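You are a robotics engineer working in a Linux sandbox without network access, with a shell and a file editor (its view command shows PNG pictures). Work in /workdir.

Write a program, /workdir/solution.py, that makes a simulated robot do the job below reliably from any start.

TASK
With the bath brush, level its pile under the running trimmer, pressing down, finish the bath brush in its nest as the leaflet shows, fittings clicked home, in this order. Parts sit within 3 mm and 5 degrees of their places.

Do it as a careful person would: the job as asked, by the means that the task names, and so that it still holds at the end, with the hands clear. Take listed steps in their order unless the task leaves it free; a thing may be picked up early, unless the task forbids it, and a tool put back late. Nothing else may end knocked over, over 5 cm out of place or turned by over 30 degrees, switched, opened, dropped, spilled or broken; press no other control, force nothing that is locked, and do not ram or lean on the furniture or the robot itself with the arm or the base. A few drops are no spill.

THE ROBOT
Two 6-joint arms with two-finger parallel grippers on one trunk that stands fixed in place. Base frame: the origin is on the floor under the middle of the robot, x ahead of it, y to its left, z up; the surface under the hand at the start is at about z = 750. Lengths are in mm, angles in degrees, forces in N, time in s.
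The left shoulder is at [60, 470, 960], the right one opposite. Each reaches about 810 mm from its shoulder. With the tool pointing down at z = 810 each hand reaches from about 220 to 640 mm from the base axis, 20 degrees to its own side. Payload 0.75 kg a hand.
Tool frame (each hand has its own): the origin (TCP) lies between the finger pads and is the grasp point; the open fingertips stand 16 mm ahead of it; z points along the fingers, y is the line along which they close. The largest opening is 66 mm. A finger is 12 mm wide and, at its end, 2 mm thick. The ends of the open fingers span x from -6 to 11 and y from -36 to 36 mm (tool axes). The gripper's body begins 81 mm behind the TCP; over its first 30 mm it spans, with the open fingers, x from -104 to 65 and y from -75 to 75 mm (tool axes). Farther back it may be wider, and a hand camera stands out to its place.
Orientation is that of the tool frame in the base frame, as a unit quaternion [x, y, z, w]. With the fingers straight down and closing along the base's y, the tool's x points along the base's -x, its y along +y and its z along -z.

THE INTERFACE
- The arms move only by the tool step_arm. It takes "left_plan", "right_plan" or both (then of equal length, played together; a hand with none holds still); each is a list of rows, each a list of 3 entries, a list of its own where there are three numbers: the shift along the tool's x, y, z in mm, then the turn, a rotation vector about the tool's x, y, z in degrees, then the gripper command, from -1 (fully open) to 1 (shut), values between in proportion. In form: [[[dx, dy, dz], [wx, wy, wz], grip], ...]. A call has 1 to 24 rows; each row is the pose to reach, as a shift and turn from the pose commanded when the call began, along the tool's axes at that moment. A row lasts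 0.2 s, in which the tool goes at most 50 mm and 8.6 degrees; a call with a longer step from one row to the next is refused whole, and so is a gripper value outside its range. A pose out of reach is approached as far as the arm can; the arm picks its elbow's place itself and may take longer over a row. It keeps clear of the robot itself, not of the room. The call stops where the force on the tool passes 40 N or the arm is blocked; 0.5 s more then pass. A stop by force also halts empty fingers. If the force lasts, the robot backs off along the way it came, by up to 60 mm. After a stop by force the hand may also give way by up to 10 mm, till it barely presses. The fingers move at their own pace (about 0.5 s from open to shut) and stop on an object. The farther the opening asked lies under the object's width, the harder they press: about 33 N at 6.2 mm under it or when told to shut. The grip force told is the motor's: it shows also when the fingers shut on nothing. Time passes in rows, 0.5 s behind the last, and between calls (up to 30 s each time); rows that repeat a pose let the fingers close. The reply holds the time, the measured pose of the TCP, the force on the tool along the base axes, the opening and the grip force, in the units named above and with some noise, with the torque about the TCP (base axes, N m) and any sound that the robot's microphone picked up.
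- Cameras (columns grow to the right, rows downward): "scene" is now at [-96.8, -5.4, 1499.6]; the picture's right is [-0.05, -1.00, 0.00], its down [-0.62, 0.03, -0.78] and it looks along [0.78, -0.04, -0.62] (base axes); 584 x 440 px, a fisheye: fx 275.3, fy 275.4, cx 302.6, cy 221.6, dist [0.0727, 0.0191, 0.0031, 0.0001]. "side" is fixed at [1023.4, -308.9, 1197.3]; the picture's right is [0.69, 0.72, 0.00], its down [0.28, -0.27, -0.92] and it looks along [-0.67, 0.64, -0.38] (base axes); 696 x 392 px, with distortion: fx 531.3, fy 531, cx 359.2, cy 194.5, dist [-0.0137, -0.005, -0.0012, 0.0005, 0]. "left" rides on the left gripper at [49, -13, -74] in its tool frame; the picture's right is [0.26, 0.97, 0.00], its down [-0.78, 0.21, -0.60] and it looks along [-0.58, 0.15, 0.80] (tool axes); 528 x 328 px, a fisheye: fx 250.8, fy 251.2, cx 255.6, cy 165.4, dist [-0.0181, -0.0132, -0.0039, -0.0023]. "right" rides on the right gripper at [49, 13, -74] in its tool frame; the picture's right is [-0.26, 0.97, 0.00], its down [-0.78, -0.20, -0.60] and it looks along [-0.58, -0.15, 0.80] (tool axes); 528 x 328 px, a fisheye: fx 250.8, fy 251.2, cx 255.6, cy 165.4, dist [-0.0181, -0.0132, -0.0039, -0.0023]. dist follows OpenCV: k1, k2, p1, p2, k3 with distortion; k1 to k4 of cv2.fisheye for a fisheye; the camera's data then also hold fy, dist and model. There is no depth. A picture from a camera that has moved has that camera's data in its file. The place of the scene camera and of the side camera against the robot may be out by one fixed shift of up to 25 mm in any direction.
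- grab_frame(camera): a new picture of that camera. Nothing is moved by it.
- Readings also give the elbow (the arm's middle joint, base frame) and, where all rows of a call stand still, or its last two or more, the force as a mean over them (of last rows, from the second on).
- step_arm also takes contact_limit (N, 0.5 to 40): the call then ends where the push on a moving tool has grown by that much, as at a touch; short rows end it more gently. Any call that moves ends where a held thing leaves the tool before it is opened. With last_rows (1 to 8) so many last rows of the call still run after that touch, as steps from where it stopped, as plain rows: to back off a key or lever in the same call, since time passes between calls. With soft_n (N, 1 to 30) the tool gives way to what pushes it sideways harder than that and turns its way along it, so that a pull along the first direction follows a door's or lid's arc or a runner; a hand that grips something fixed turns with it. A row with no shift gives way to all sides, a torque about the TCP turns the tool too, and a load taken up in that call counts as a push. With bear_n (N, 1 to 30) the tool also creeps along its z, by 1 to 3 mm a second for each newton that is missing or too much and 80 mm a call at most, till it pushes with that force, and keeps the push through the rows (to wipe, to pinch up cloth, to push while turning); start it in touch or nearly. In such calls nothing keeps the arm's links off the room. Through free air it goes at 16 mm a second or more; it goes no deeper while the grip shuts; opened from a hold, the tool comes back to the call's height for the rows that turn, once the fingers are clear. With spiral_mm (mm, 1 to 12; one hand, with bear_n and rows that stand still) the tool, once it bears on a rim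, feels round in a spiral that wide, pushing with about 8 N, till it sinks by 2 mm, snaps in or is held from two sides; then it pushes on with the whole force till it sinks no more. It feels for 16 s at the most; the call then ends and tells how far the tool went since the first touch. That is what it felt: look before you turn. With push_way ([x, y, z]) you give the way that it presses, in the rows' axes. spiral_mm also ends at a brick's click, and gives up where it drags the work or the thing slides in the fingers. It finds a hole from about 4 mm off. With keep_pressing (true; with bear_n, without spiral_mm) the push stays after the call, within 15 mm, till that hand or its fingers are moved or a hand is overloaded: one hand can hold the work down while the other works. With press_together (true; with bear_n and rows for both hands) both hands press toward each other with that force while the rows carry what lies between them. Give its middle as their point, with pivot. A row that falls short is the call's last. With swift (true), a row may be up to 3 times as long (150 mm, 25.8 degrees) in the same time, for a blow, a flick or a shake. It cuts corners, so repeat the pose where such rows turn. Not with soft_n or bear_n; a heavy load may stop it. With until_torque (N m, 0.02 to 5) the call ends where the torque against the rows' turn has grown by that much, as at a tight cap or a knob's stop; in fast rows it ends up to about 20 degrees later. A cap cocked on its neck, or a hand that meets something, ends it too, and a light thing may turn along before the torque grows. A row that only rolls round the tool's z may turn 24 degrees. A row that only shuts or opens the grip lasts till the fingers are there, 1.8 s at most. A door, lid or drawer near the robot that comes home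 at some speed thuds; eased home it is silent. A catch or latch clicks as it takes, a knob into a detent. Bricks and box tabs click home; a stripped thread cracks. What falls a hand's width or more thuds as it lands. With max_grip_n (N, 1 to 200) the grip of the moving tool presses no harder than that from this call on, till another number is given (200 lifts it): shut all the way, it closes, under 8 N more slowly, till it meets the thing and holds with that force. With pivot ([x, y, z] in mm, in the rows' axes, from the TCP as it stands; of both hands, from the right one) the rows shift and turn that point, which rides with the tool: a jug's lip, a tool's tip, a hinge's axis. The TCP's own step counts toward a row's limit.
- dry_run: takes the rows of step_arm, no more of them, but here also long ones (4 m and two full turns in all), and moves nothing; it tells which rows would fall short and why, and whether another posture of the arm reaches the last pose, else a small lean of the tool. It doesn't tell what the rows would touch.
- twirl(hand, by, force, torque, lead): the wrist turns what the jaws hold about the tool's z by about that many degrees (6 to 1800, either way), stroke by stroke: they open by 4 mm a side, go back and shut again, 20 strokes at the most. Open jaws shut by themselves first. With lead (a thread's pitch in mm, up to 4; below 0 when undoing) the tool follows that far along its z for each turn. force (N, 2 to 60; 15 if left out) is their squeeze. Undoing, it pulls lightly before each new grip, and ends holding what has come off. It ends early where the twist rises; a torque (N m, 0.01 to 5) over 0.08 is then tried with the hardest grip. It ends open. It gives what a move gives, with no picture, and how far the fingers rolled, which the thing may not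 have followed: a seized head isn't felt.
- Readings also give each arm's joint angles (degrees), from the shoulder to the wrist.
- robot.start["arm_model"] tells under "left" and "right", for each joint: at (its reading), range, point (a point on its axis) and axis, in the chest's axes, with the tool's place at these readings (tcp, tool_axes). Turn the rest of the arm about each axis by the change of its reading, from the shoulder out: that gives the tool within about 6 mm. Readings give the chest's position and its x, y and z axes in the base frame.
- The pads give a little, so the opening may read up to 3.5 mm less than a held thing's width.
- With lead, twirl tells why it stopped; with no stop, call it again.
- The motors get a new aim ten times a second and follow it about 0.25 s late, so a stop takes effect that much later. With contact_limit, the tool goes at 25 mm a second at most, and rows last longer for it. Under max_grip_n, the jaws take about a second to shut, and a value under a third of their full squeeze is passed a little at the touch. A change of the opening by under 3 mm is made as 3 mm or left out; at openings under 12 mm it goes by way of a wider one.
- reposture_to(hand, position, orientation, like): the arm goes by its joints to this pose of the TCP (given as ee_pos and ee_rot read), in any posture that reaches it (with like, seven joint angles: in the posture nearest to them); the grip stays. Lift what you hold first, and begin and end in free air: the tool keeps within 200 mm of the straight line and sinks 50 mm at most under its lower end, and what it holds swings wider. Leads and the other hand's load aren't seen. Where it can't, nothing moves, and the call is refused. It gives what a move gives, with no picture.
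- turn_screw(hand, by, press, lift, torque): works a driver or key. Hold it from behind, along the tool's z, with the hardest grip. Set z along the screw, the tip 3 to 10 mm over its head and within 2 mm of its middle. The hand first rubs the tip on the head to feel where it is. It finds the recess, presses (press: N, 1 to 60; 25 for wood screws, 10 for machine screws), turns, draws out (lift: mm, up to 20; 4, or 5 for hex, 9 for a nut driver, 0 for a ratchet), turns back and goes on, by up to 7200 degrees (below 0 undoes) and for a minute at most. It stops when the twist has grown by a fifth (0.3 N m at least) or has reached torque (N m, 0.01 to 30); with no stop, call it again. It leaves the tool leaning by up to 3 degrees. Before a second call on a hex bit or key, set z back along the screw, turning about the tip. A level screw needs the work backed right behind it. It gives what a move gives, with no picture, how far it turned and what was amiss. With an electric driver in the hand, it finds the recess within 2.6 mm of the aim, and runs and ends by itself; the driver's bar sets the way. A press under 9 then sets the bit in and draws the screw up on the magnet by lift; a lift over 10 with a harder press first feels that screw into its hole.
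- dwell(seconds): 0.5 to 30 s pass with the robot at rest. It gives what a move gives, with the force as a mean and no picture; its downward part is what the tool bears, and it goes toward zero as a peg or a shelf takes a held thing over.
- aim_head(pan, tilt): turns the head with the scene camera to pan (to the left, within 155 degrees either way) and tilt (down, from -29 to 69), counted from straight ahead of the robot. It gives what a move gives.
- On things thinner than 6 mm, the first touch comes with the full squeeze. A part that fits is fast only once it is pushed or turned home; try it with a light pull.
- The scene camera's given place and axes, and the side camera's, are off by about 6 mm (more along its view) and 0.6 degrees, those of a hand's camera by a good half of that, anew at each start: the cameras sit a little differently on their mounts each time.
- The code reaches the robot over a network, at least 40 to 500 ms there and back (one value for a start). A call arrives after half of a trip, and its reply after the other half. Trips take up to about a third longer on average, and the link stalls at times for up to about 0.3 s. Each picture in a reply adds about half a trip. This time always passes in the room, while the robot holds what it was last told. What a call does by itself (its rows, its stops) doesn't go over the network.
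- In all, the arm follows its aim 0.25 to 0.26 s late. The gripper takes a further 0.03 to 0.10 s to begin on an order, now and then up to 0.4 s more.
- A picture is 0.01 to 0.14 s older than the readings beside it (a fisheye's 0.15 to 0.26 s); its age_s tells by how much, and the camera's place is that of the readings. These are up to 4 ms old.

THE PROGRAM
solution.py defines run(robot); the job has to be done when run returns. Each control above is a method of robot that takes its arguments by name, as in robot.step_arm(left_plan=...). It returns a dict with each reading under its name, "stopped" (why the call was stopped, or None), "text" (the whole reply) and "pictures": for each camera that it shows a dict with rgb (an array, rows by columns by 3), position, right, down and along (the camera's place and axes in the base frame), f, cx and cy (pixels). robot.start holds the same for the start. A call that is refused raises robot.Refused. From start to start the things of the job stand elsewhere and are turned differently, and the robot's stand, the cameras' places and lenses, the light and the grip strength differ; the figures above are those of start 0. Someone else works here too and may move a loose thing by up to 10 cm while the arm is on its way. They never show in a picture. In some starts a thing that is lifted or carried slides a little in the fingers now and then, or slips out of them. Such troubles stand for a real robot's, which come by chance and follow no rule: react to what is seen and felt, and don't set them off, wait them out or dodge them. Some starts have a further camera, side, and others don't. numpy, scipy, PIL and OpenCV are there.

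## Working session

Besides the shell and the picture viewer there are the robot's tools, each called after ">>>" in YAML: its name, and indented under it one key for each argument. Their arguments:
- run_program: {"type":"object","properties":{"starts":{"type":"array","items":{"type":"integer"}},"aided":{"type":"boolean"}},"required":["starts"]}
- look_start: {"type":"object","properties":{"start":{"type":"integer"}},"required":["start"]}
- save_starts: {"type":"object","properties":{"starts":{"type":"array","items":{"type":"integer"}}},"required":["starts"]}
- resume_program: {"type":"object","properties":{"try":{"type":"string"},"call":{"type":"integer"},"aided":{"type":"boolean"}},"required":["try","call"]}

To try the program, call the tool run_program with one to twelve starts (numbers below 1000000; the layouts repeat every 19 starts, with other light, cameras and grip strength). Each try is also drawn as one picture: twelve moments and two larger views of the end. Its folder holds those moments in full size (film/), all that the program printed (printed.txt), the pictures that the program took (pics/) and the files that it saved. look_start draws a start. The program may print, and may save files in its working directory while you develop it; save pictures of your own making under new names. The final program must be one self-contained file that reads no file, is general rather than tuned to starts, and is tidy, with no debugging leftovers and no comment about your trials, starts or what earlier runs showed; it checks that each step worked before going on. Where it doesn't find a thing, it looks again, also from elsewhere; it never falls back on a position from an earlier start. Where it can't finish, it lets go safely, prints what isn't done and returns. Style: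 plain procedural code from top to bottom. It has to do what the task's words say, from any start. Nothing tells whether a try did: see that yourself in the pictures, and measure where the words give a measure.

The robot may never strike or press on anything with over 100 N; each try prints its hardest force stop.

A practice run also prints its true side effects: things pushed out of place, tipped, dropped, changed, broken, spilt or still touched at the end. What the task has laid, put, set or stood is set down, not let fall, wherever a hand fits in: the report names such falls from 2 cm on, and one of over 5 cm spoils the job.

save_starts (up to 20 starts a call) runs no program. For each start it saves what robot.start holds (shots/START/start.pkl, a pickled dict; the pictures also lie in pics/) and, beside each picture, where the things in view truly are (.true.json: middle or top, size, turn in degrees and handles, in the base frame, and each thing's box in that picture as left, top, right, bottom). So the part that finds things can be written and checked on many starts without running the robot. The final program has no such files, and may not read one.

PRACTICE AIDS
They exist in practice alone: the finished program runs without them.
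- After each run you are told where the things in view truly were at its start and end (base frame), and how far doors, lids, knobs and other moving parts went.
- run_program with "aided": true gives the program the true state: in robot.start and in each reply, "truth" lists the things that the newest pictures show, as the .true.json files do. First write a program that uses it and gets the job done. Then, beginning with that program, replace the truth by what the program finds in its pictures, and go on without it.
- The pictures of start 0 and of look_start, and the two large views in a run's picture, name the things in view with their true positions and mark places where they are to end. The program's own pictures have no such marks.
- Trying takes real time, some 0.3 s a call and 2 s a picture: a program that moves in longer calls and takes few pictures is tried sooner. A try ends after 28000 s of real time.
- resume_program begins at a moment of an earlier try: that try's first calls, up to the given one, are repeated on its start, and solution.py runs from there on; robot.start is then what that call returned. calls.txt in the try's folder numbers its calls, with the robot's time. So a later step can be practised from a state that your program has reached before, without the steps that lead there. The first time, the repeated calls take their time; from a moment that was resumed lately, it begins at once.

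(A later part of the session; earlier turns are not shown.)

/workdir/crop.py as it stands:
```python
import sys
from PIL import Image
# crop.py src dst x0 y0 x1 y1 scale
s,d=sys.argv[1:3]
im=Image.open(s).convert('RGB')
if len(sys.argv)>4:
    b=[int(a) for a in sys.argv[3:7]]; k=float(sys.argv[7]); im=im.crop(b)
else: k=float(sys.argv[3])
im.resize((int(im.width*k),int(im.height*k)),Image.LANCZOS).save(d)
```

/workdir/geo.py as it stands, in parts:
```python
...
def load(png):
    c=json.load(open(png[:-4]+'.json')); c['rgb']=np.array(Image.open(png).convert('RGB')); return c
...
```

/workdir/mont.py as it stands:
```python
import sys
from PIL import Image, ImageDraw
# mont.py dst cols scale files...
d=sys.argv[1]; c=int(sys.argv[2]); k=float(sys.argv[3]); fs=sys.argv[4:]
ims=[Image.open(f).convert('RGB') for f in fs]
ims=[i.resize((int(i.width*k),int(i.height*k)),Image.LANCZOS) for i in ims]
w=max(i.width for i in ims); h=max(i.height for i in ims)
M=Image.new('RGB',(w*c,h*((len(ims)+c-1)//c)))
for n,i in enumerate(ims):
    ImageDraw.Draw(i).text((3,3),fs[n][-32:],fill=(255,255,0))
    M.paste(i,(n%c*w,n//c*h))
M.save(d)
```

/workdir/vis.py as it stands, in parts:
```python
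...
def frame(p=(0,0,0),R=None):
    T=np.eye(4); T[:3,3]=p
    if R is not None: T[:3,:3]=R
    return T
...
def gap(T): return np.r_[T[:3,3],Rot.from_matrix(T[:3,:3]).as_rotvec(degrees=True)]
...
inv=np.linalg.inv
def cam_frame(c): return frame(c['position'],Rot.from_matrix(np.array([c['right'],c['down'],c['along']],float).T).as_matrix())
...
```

View /workdir/v/a.png

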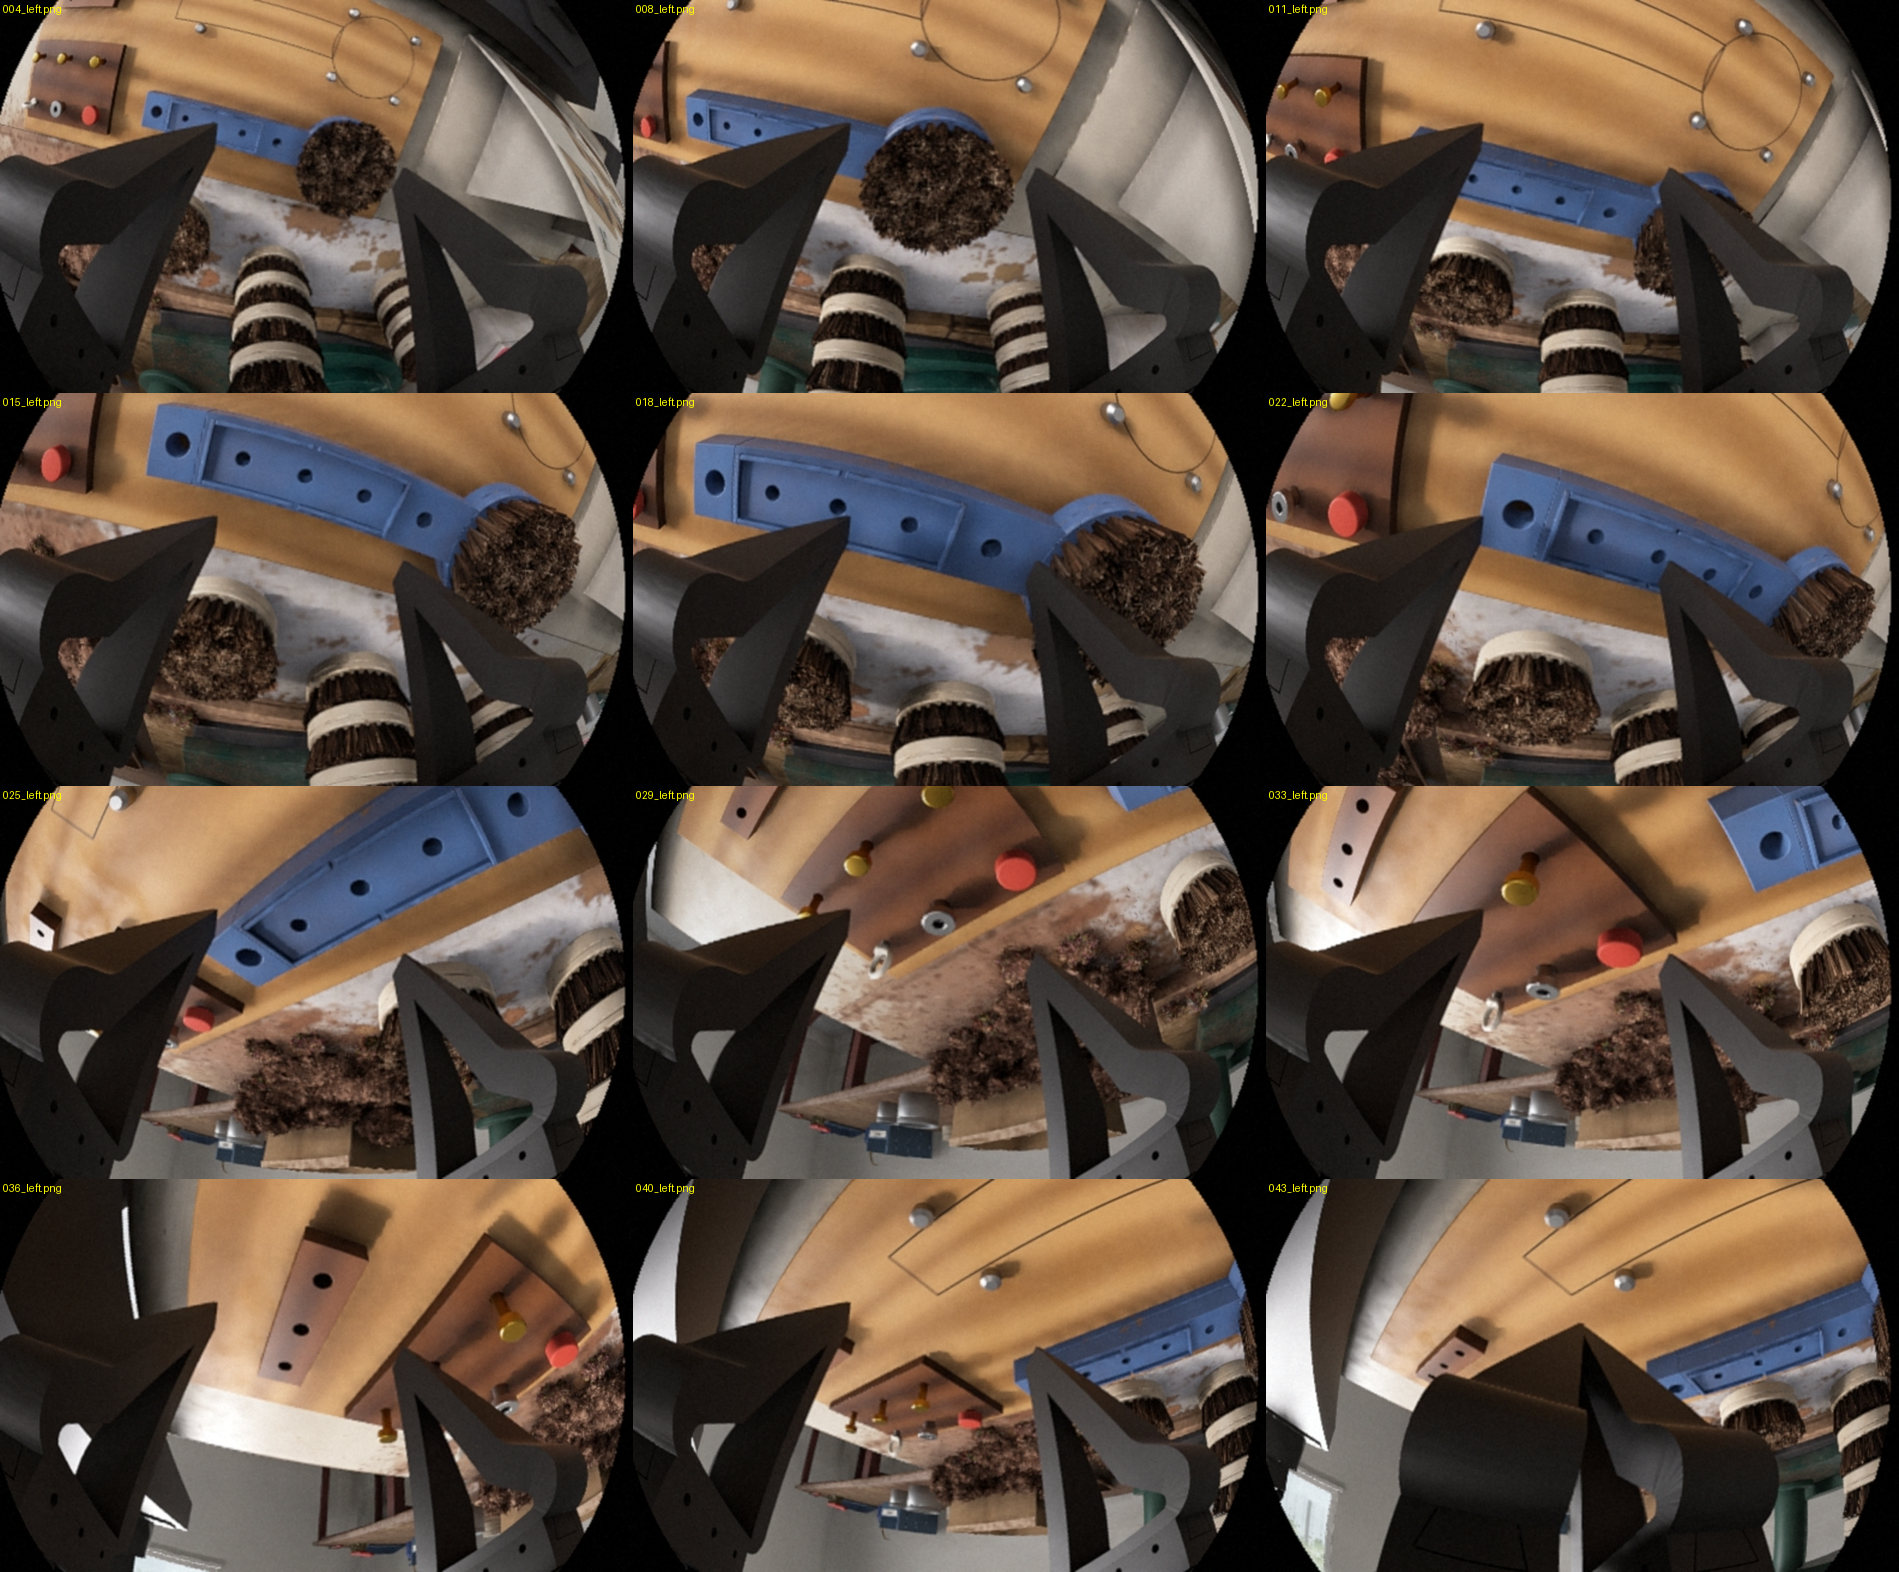

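```bash
cd /workdir; python crop.py runs/004_start9/pics/018_left.png v/a.png 30 10 500 230 4; cd runs/004_start9/pics; python ../../../mont.py ../../../v/b.png 3 1.2 052_right.png 055_right.png 059_right.png 062_right.png 066_right.png 069_right.png 073_right.png 076_right.png 080_right.png 083_right.png 087_right.png 090_right.png; cat 018_left.json; ls | grep true | head -3
```

```text
{"position": [326.6, 203.6, 887.2], "right": [-0.2563, 0.9665, 0.0104], "down": [0.7805, 0.2007, 0.5921], "along": [0.5702, 0.1599, -0.8058], "f": 250.8, "cx": 255.6, "cy": 165.4, "fy": 251.2, "dist": [-0.0181, -0.0132, -0.0039, -0.0023], "model": "fisheye", "age_s": 0.236}
```

View /workdir/v/a.png

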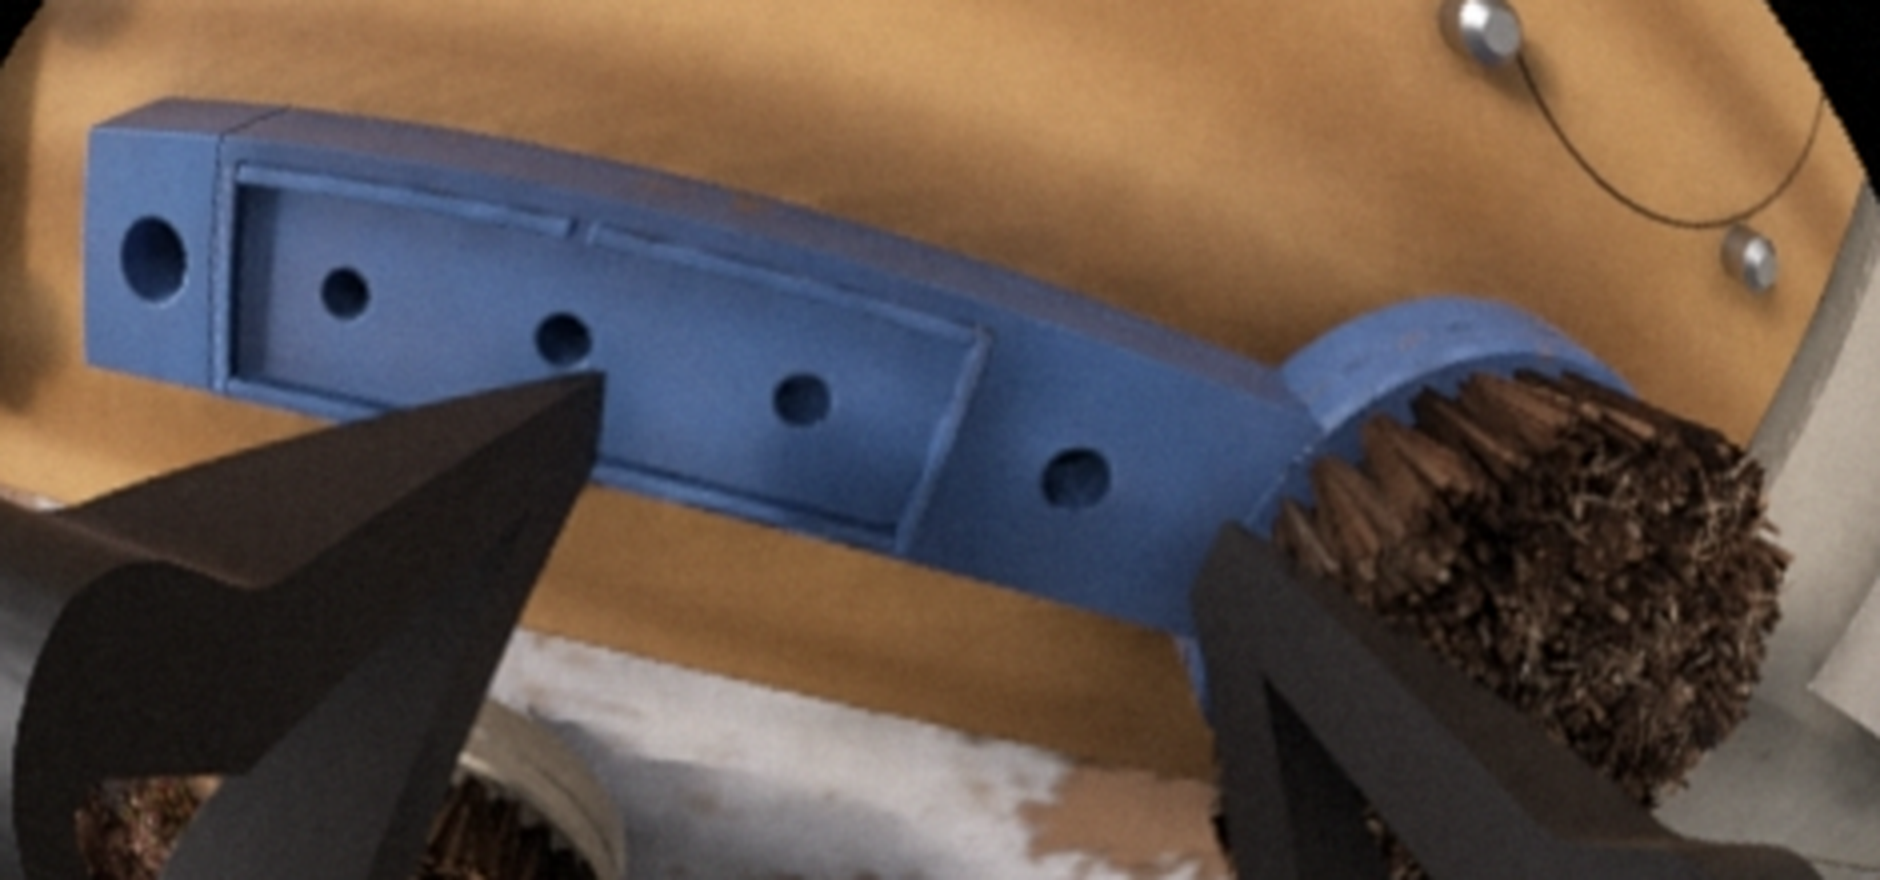

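View /workdir/v/b.png

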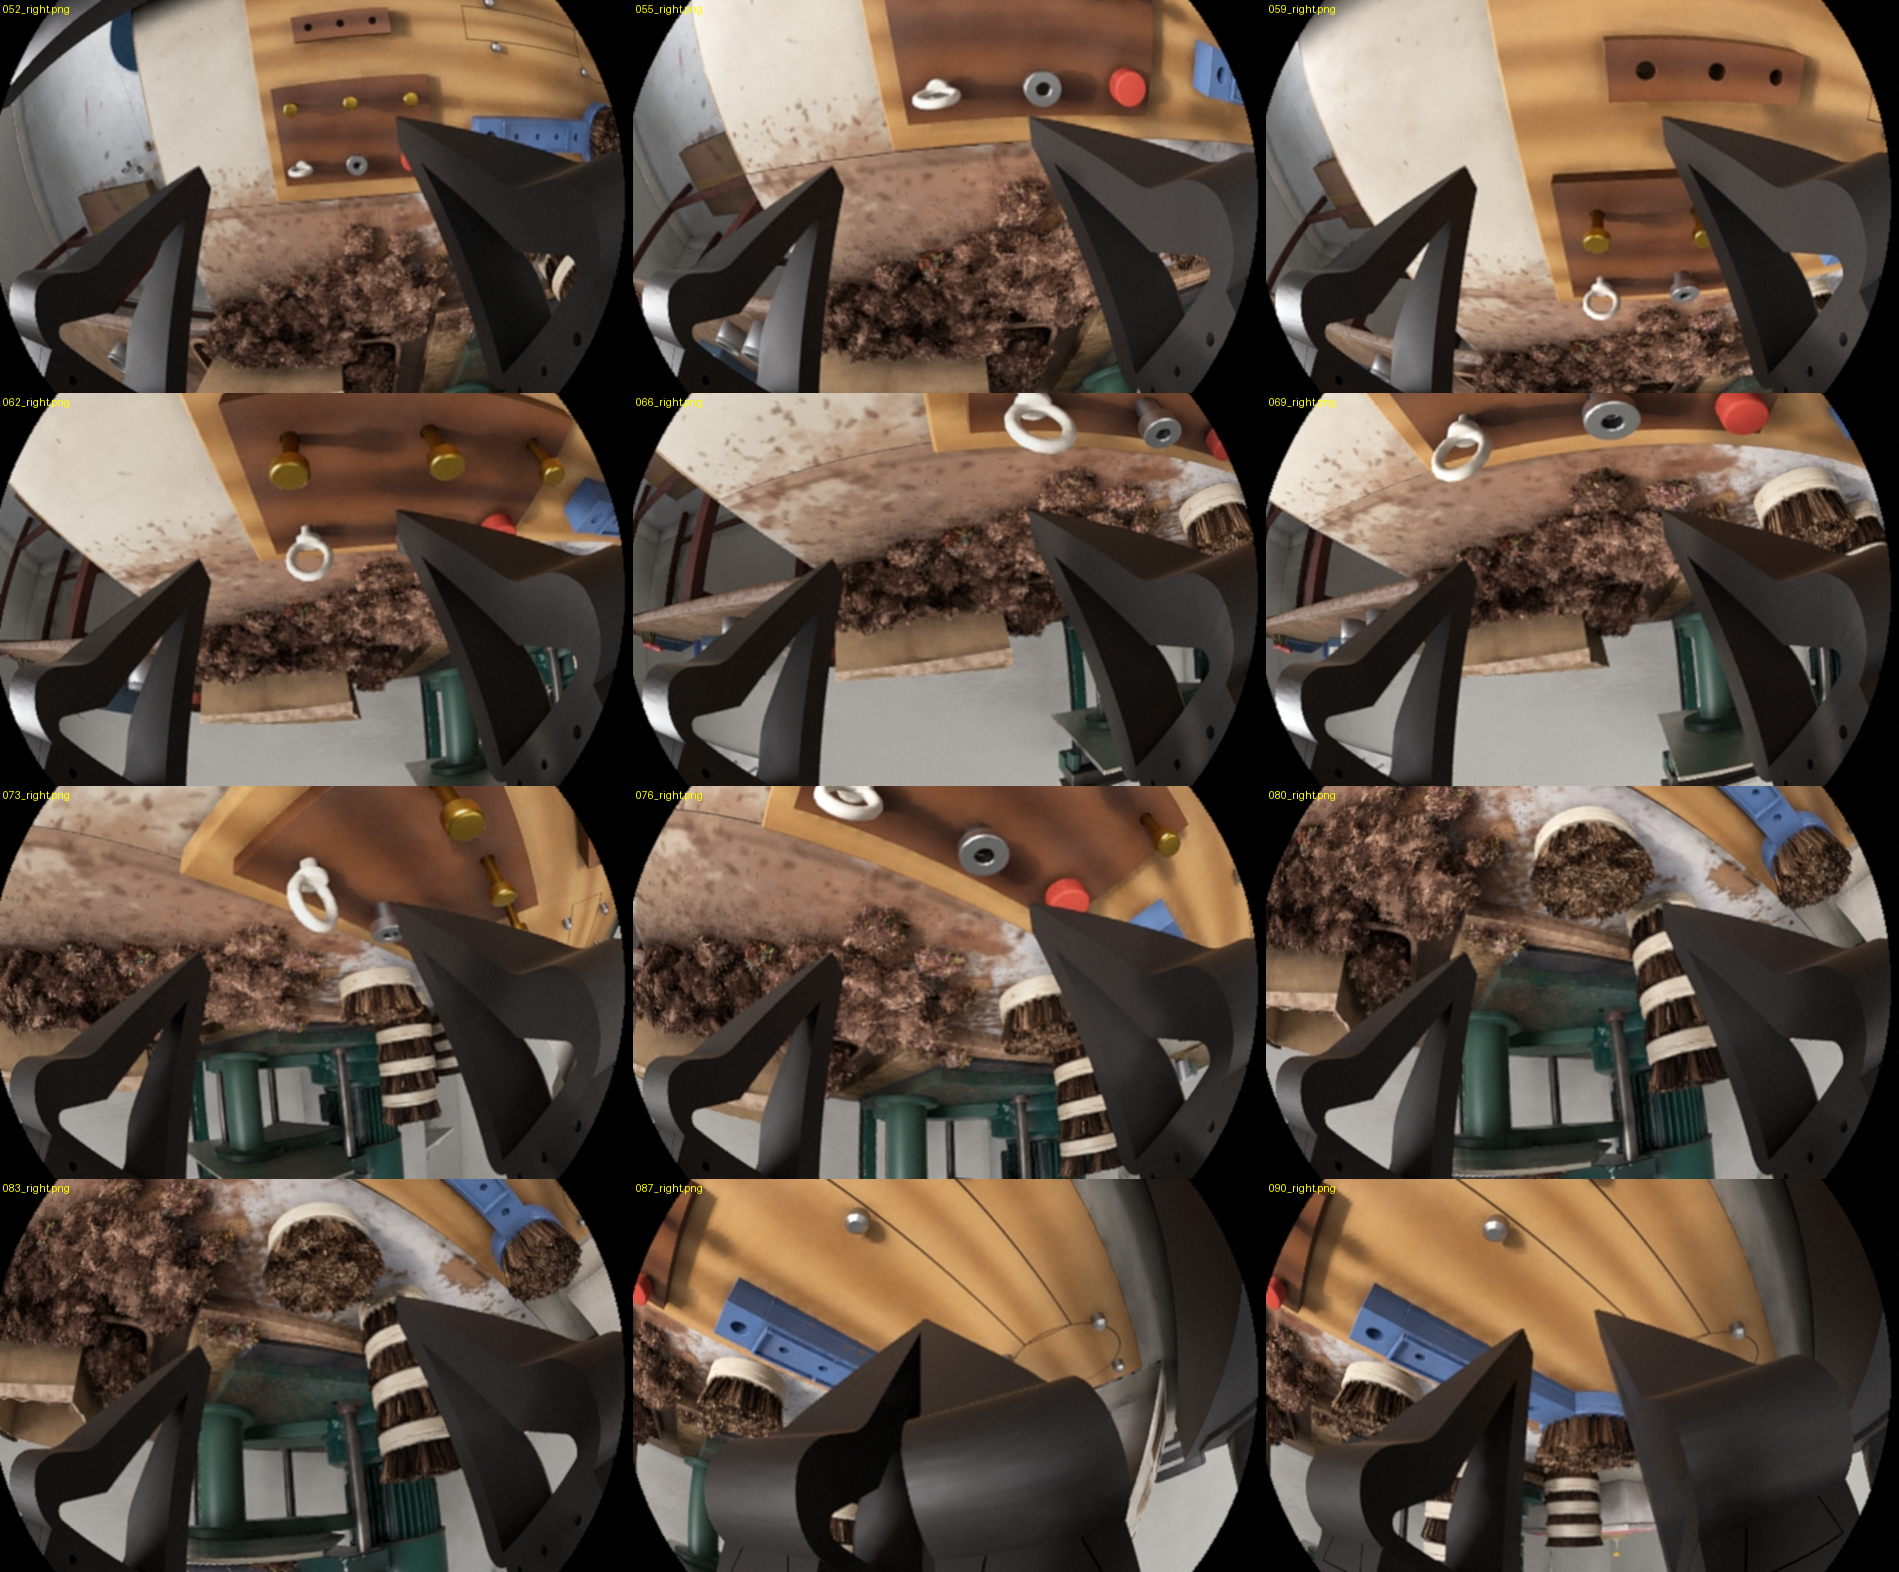

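```bash
cd /workdir; cat > grid.py <<'E'
import sys
from PIL import Image, ImageDraw
import numpy as np
# grid.py dst x0 y0 x1 y1 scale gamma files...   (ticks at pixel centres)
d=sys.argv[1]; b=[int(a) for a in sys.argv[2:6]]; k=int(sys.argv[6]); g=float(sys.argv[7]); out=[]
for f in sys.argv[8:]:
    im=Image.open(f).convert('RGB').crop(b); im=Image.fromarray((255*(np.array(im)/255.)**g).astype(np.uint8)).resize((im.width*k,im.height*k),Image.BICUBIC)
    D=ImageDraw.Draw(im); st=10 if k>=5 else 20 if k>=3 else 50
    for x in range(-(-b[0]//st)*st,b[2],st):
        D.text(((x-b[0]+.5)*k-8,0),str(x),fill=(0,255,255))
        for y in range(-(-b[1]//st)*st,b[3],st):
            X,Y=(x-b[0]+.5)*k,(y-b[1]+.5)*k; D.line([X-2,Y,X+2,Y],fill=(0,255,255)); D.line([X,Y-2,X,Y+2],fill=(0,255,255))
            D.text((0,Y-5),str(y),fill=(0,255,255))
    out.append(np.array(im))
Image.fromarray(np.vstack(out) if out[0].shape[1]>900 else np.hstack(out)).save(d)
E
P=runs/004_start9/pics; python grid.py v/a.png 0 90 528 328 3 0.55 $P/040_left.png $P/047_left.png $P/043_left.png; grep -n "w " runs/004_start9/printed.txt | sed -n '28,40p' | cut -c1-220; sed -n 38,50p runs/004_start9/calls.txt | cut -c1-200
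```

```text
49:stopped in row 2 (right hand): the force on the tool passed its limit at 40 N (the readings are from after the stop); the commanded pose is now the measured one
50: right t 73.3 p [265.3 179.1 839.4] p-cmd [ 1.6 -0.9  3.4] rot-cmd [ 0.4 -0.2 -0.1] F [-1.1, -2.1, 1.4] w 0.0 q [74.2, 65.6, 0.0, 26.3, -6.8, 63.6, 16.0] 
51: right t 75.9 p [266.1 177.1 835.5] p-cmd [ 2.4 -2.9 -0.5] rot-cmd [-0.3 -0.5 -0. ] F [-3.2, -9.9, 1.8] w 23.0 q [74.2, 65.6, 0.0, 26.9, -7.2, 63.5, 16.0] 
52: right t 81.1 p [ 301.2 -331.4 1046.2] p-cmd [ 1.2 -1.4 -3.8] rot-cmd [ 0.4  0.3 -0.2] F [2.5, 1.2, -0.4] w 65.9 q [29.5, -15.1, 0.0, 108.8, 0.5, 86.5, -0.4] 
38 36.9 s step_arm
39 38.1 s dwell
40 38.2 s grab_frame
41 40.8 s step_arm
42 43.5 s step_arm
43 44.7 s dwell
44 44.9 s grab_frame
45 46.6 s step_arm
46 47.8 s dwell
47 47.9 s grab_frame
48 49.5 s step_arm
49 50.7 s dwell
50 50.9 s grab_frame
```

View /workdir/v/a.png

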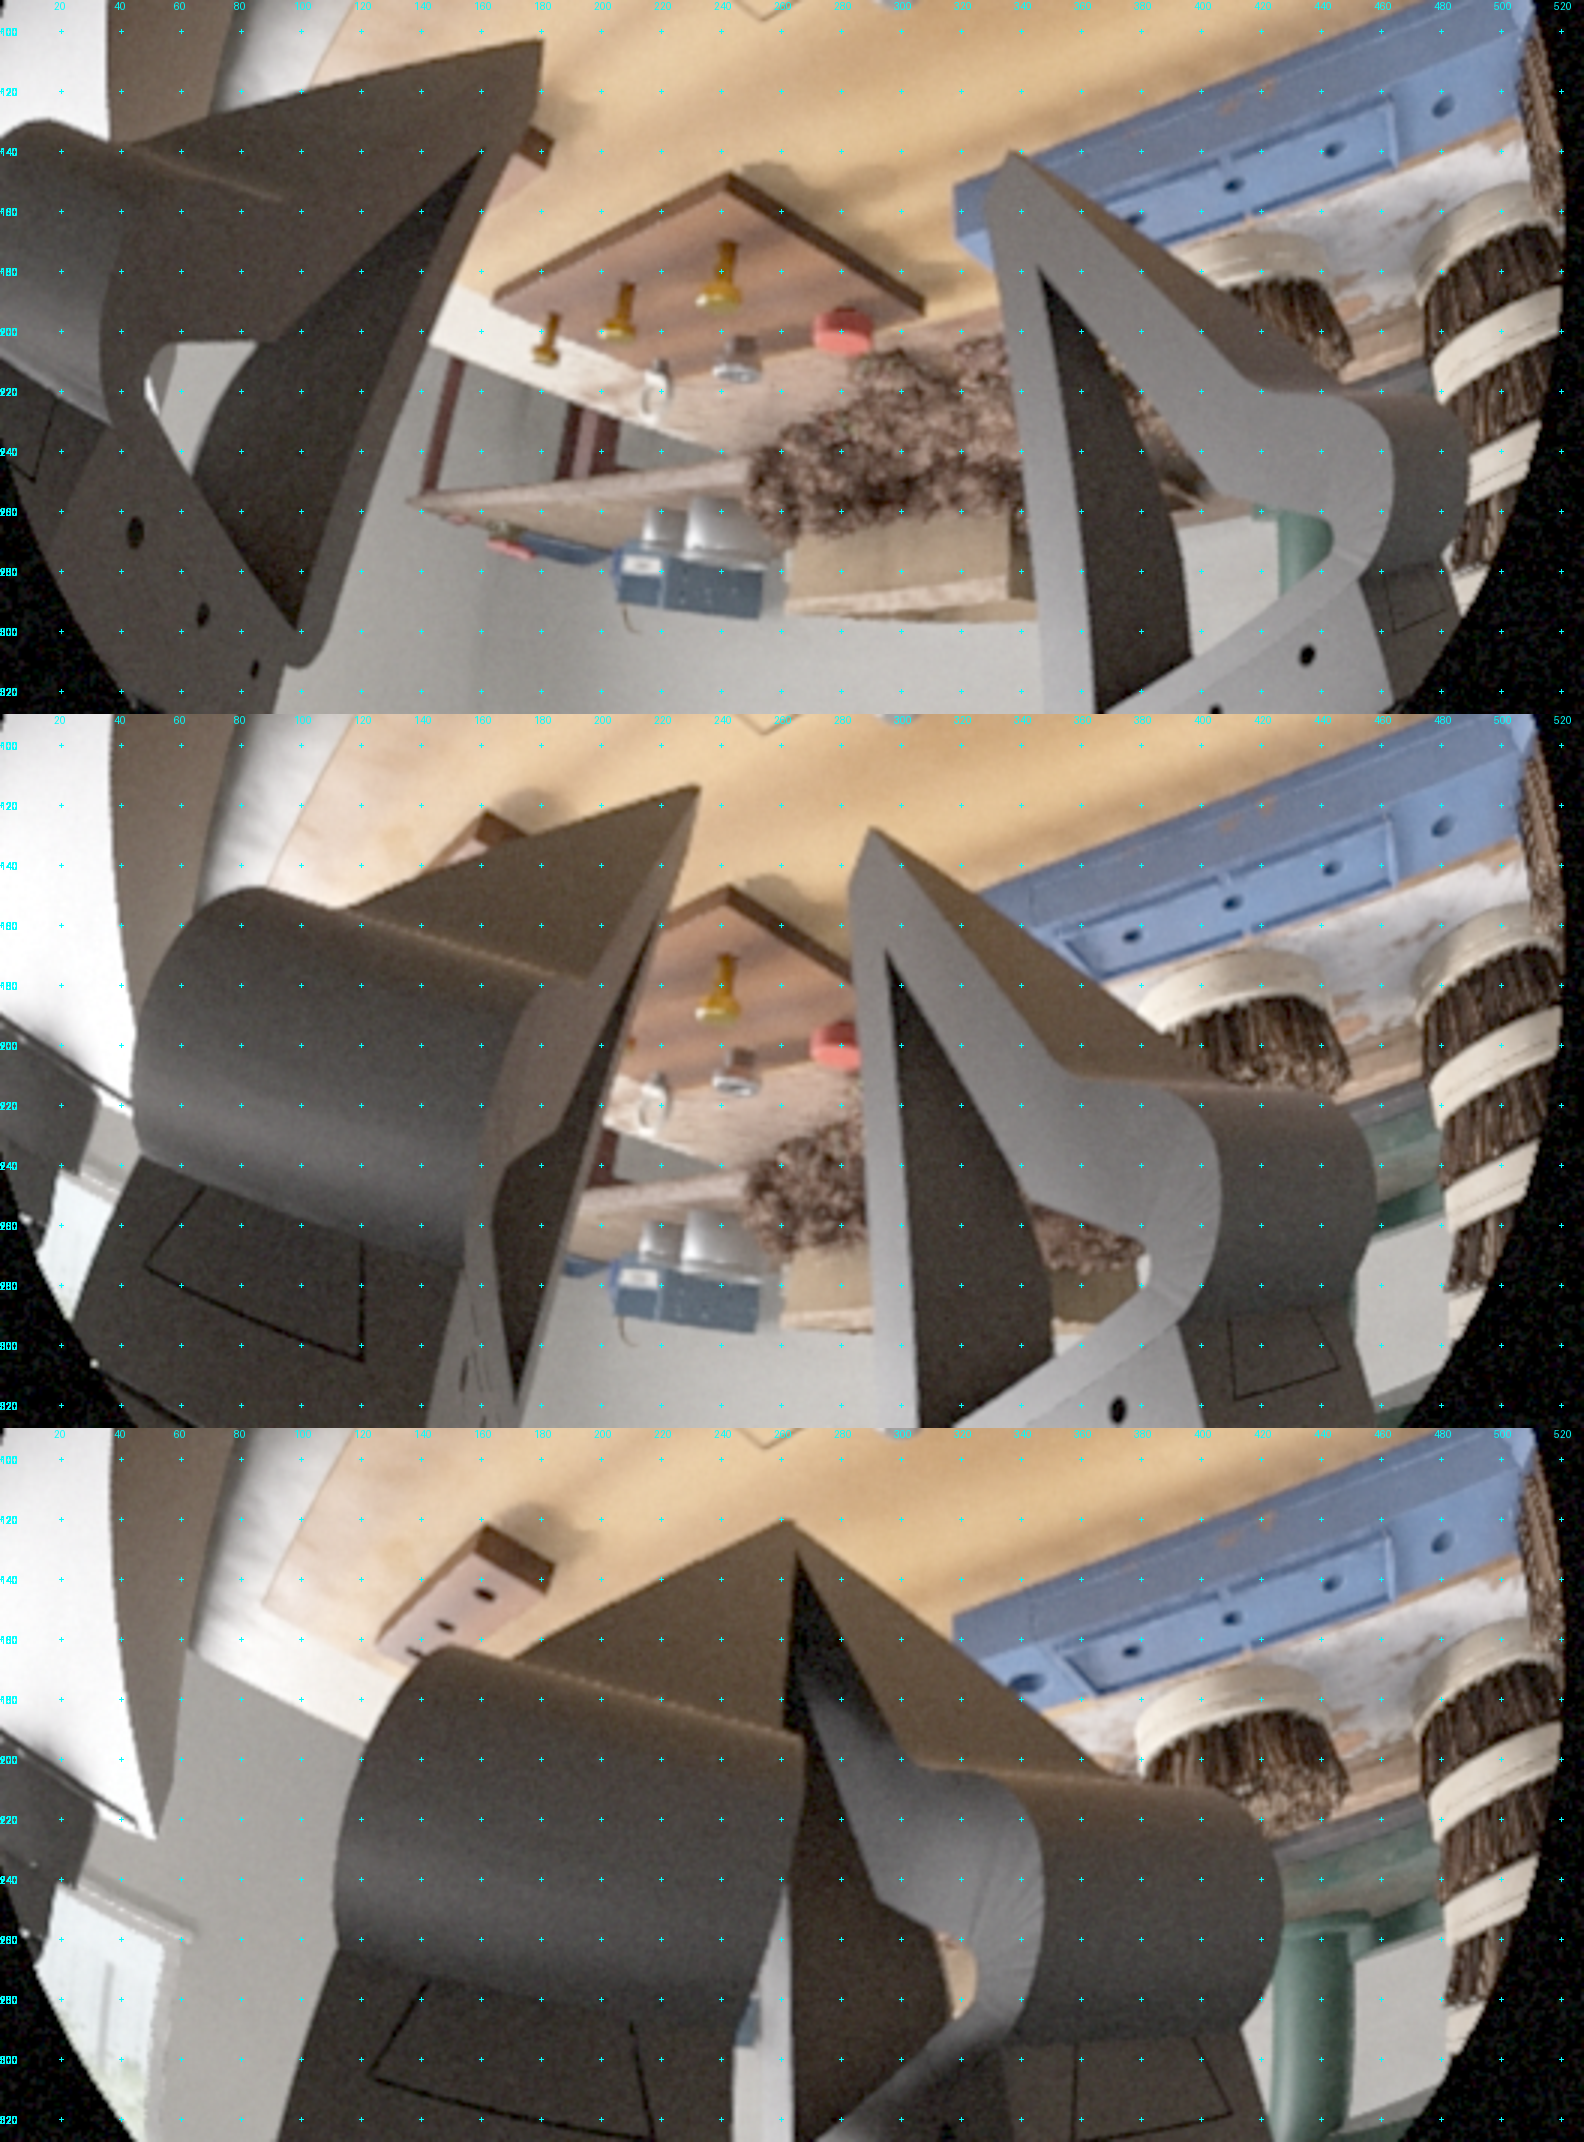

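```bash
cd /workdir; cat > t1.py <<'E'
from vis import *
import pickle
np.set_printoptions(precision=2,suppress=True,linewidth=200)
for s in range(19):
    r=pickle.load(open(f'shots/{s}/start.pkl','rb'))
    for h in('left','right'):
        c=r['pictures'][h]; T=frame(r[h+'_ee_pos'],Rot.from_quat(r[h+'_ee_rot']).as_matrix())
        if h=='left': print(s,h,gap(inv(T)@cam_frame(c)),c['rgb'].shape,c['f'],c['fy'],c['cx'],c['cy'],c['dist'],c['model'], r['pictures']['scene']['f'],r['pictures']['scene']['position'])
E
python t1.py; python mont.py v/a.png 4 0.9 shots/{0,1,2,3,4,5,6,7,8,9,10,11,12,13,14,15,16,17,18}/pics/000_left.png
```

```text
0 left [ 49.07 -12.8  -74.48 -31.16 -23.98  72.41] (328, 528, 3) 250.8 251.2 255.6 165.4 [-0.02 -0.01 -0.   -0.  ] fisheye 275.3 [ -96.8   -5.4 1499.6]
1 left [ 47.82 -12.79 -74.85 -31.24 -23.99  72.52] (328, 528, 3) 250.8 251.2 255.6 165.4 [-0.02 -0.01 -0.   -0.  ] fisheye 275.3 [-123.8   62.1 1488.2]
2 left [ 49.3  -12.4  -74.78 -31.19 -23.96  72.43] (328, 528, 3) 250.8 251.2 255.6 165.4 [-0.02 -0.01 -0.   -0.  ] fisheye 275.3 [-141.5   14.7 1451.4]
3 left [ 48.48 -12.54 -74.82 -31.23 -24.03  72.37] (328, 528, 3) 250.8 251.2 255.6 165.4 [-0.02 -0.01 -0.   -0.  ] fisheye 275.3 [-153.4   40.4 1451.4]
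4 left [ 48.44 -13.79 -74.7  -31.17 -23.98  72.35] (328, 528, 3) 250.8 251.2 255.6 165.4 [-0.02 -0.01 -0.   -0.  ] fisheye 275.3 [-141.6   21.  1452.5]
5 left [ 48.16 -13.54 -74.59 -31.14 -24.07  72.37] (328, 528, 3) 250.8 251.2 255.6 165.4 [-0.02 -0.01 -0.   -0.  ] fisheye 275.3 [-128.2   -4.8 1460.1]
6 left [ 48.   -12.04 -74.66 -31.1  -24.04  72.44] (328, 528, 3) 250.8 251.2 255.6 165.4 [-0.02 -0.01 -0.   -0.  ] fisheye 275.3 [-106.3  -41.9 1497.1]
7 left [ 47.99 -13.2  -74.6  -31.26 -24.14  72.44] (328, 528, 3) 250.8 251.2 255.6 165.4 [-0.02 -0.01 -0.   -0.  ] fisheye 275.3 [-127.6  -23.9 1463.5]
8 left [ 49.34 -12.4  -74.38 -31.06 -24.14  72.4 ] (328, 528, 3) 250.8 251.2 255.6 165.4 [-0.02 -0.01 -0.   -0.  ] fisheye 275.3 [-121.5  -37.1 1474.1]
9 left [ 47.8  -12.5  -75.   -31.17 -23.96  72.45] (328, 528, 3) 250.8 251.2 255.6 165.4 [-0.02 -0.01 -0.   -0.  ] fisheye 275.3 [-103.6   25.9 1492.7]
10 left [ 47.92 -12.43 -75.06 -31.15 -23.97  72.46] (328, 528, 3) 250.8 251.2 255.6 165.4 [-0.02 -0.01 -0.   -0.  ] fisheye 275.3 [-146.7   29.7 1451.4]
11 left [ 47.71 -12.33 -75.18 -31.27 -23.84  72.37] (328, 528, 3) 250.8 251.2 255.6 165.4 [-0.02 -0.01 -0.   -0.  ] fisheye 275.3 [-152.9   39.8 1451.4]
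12 left [ 49.27 -12.49 -74.98 -31.13 -23.95  72.5 ] (328, 528, 3) 250.8 251.2 255.6 165.4 [-0.02 -0.01 -0.   -0.  ] fisheye 275.3 [-107.   -40.5 1495.2]
13 left [ 47.75 -13.18 -74.96 -31.09 -24.05  72.44] (328, 528, 3) 250.8 251.2 255.6 165.4 [-0.02 -0.01 -0.   -0.  ] fisheye 275.3 [-156.3   44.  1451.4]
14 left [ 47.57 -12.58 -74.8  -31.04 -24.02  72.33] (328, 528, 3) 250.8 251.2 255.6 165.4 [-0.02 -0.01 -0.   -0.  ] fisheye 275.3 [-110.5    6.8 1478.3]
15 left [ 48.18 -13.59 -74.85 -31.15 -24.02  72.34] (328, 528, 3) 250.8 251.2 255.6 165.4 [-0.02 -0.01 -0.   -0.  ] fisheye 275.3 [-145.5   26.9 1451.4]
16 left [ 48.26 -14.03 -75.08 -31.07 -23.91  72.29] (328, 528, 3) 250.8 251.2 255.6 165.4 [-0.02 -0.01 -0.   -0.  ] fisheye 275.3 [-122.3   54.4 1483.5]
17 left [ 48.58 -11.73 -75.05 -31.12 -23.87  72.38] (328, 528, 3) 250.8 251.2 255.6 165.4 [-0.02 -0.01 -0.   -0.  ] fisheye 275.3 [-123.9  -22.1 1466.4]
18 left [ 49.34 -12.9  -74.38 -31.17 -23.94  72.41] (328, 528, 3) 250.8 251.2 255.6 165.4 [-0.02 -0.01 -0.   -0.  ] fisheye 275.3 [ -93.1  -22.4 1513.3]
```

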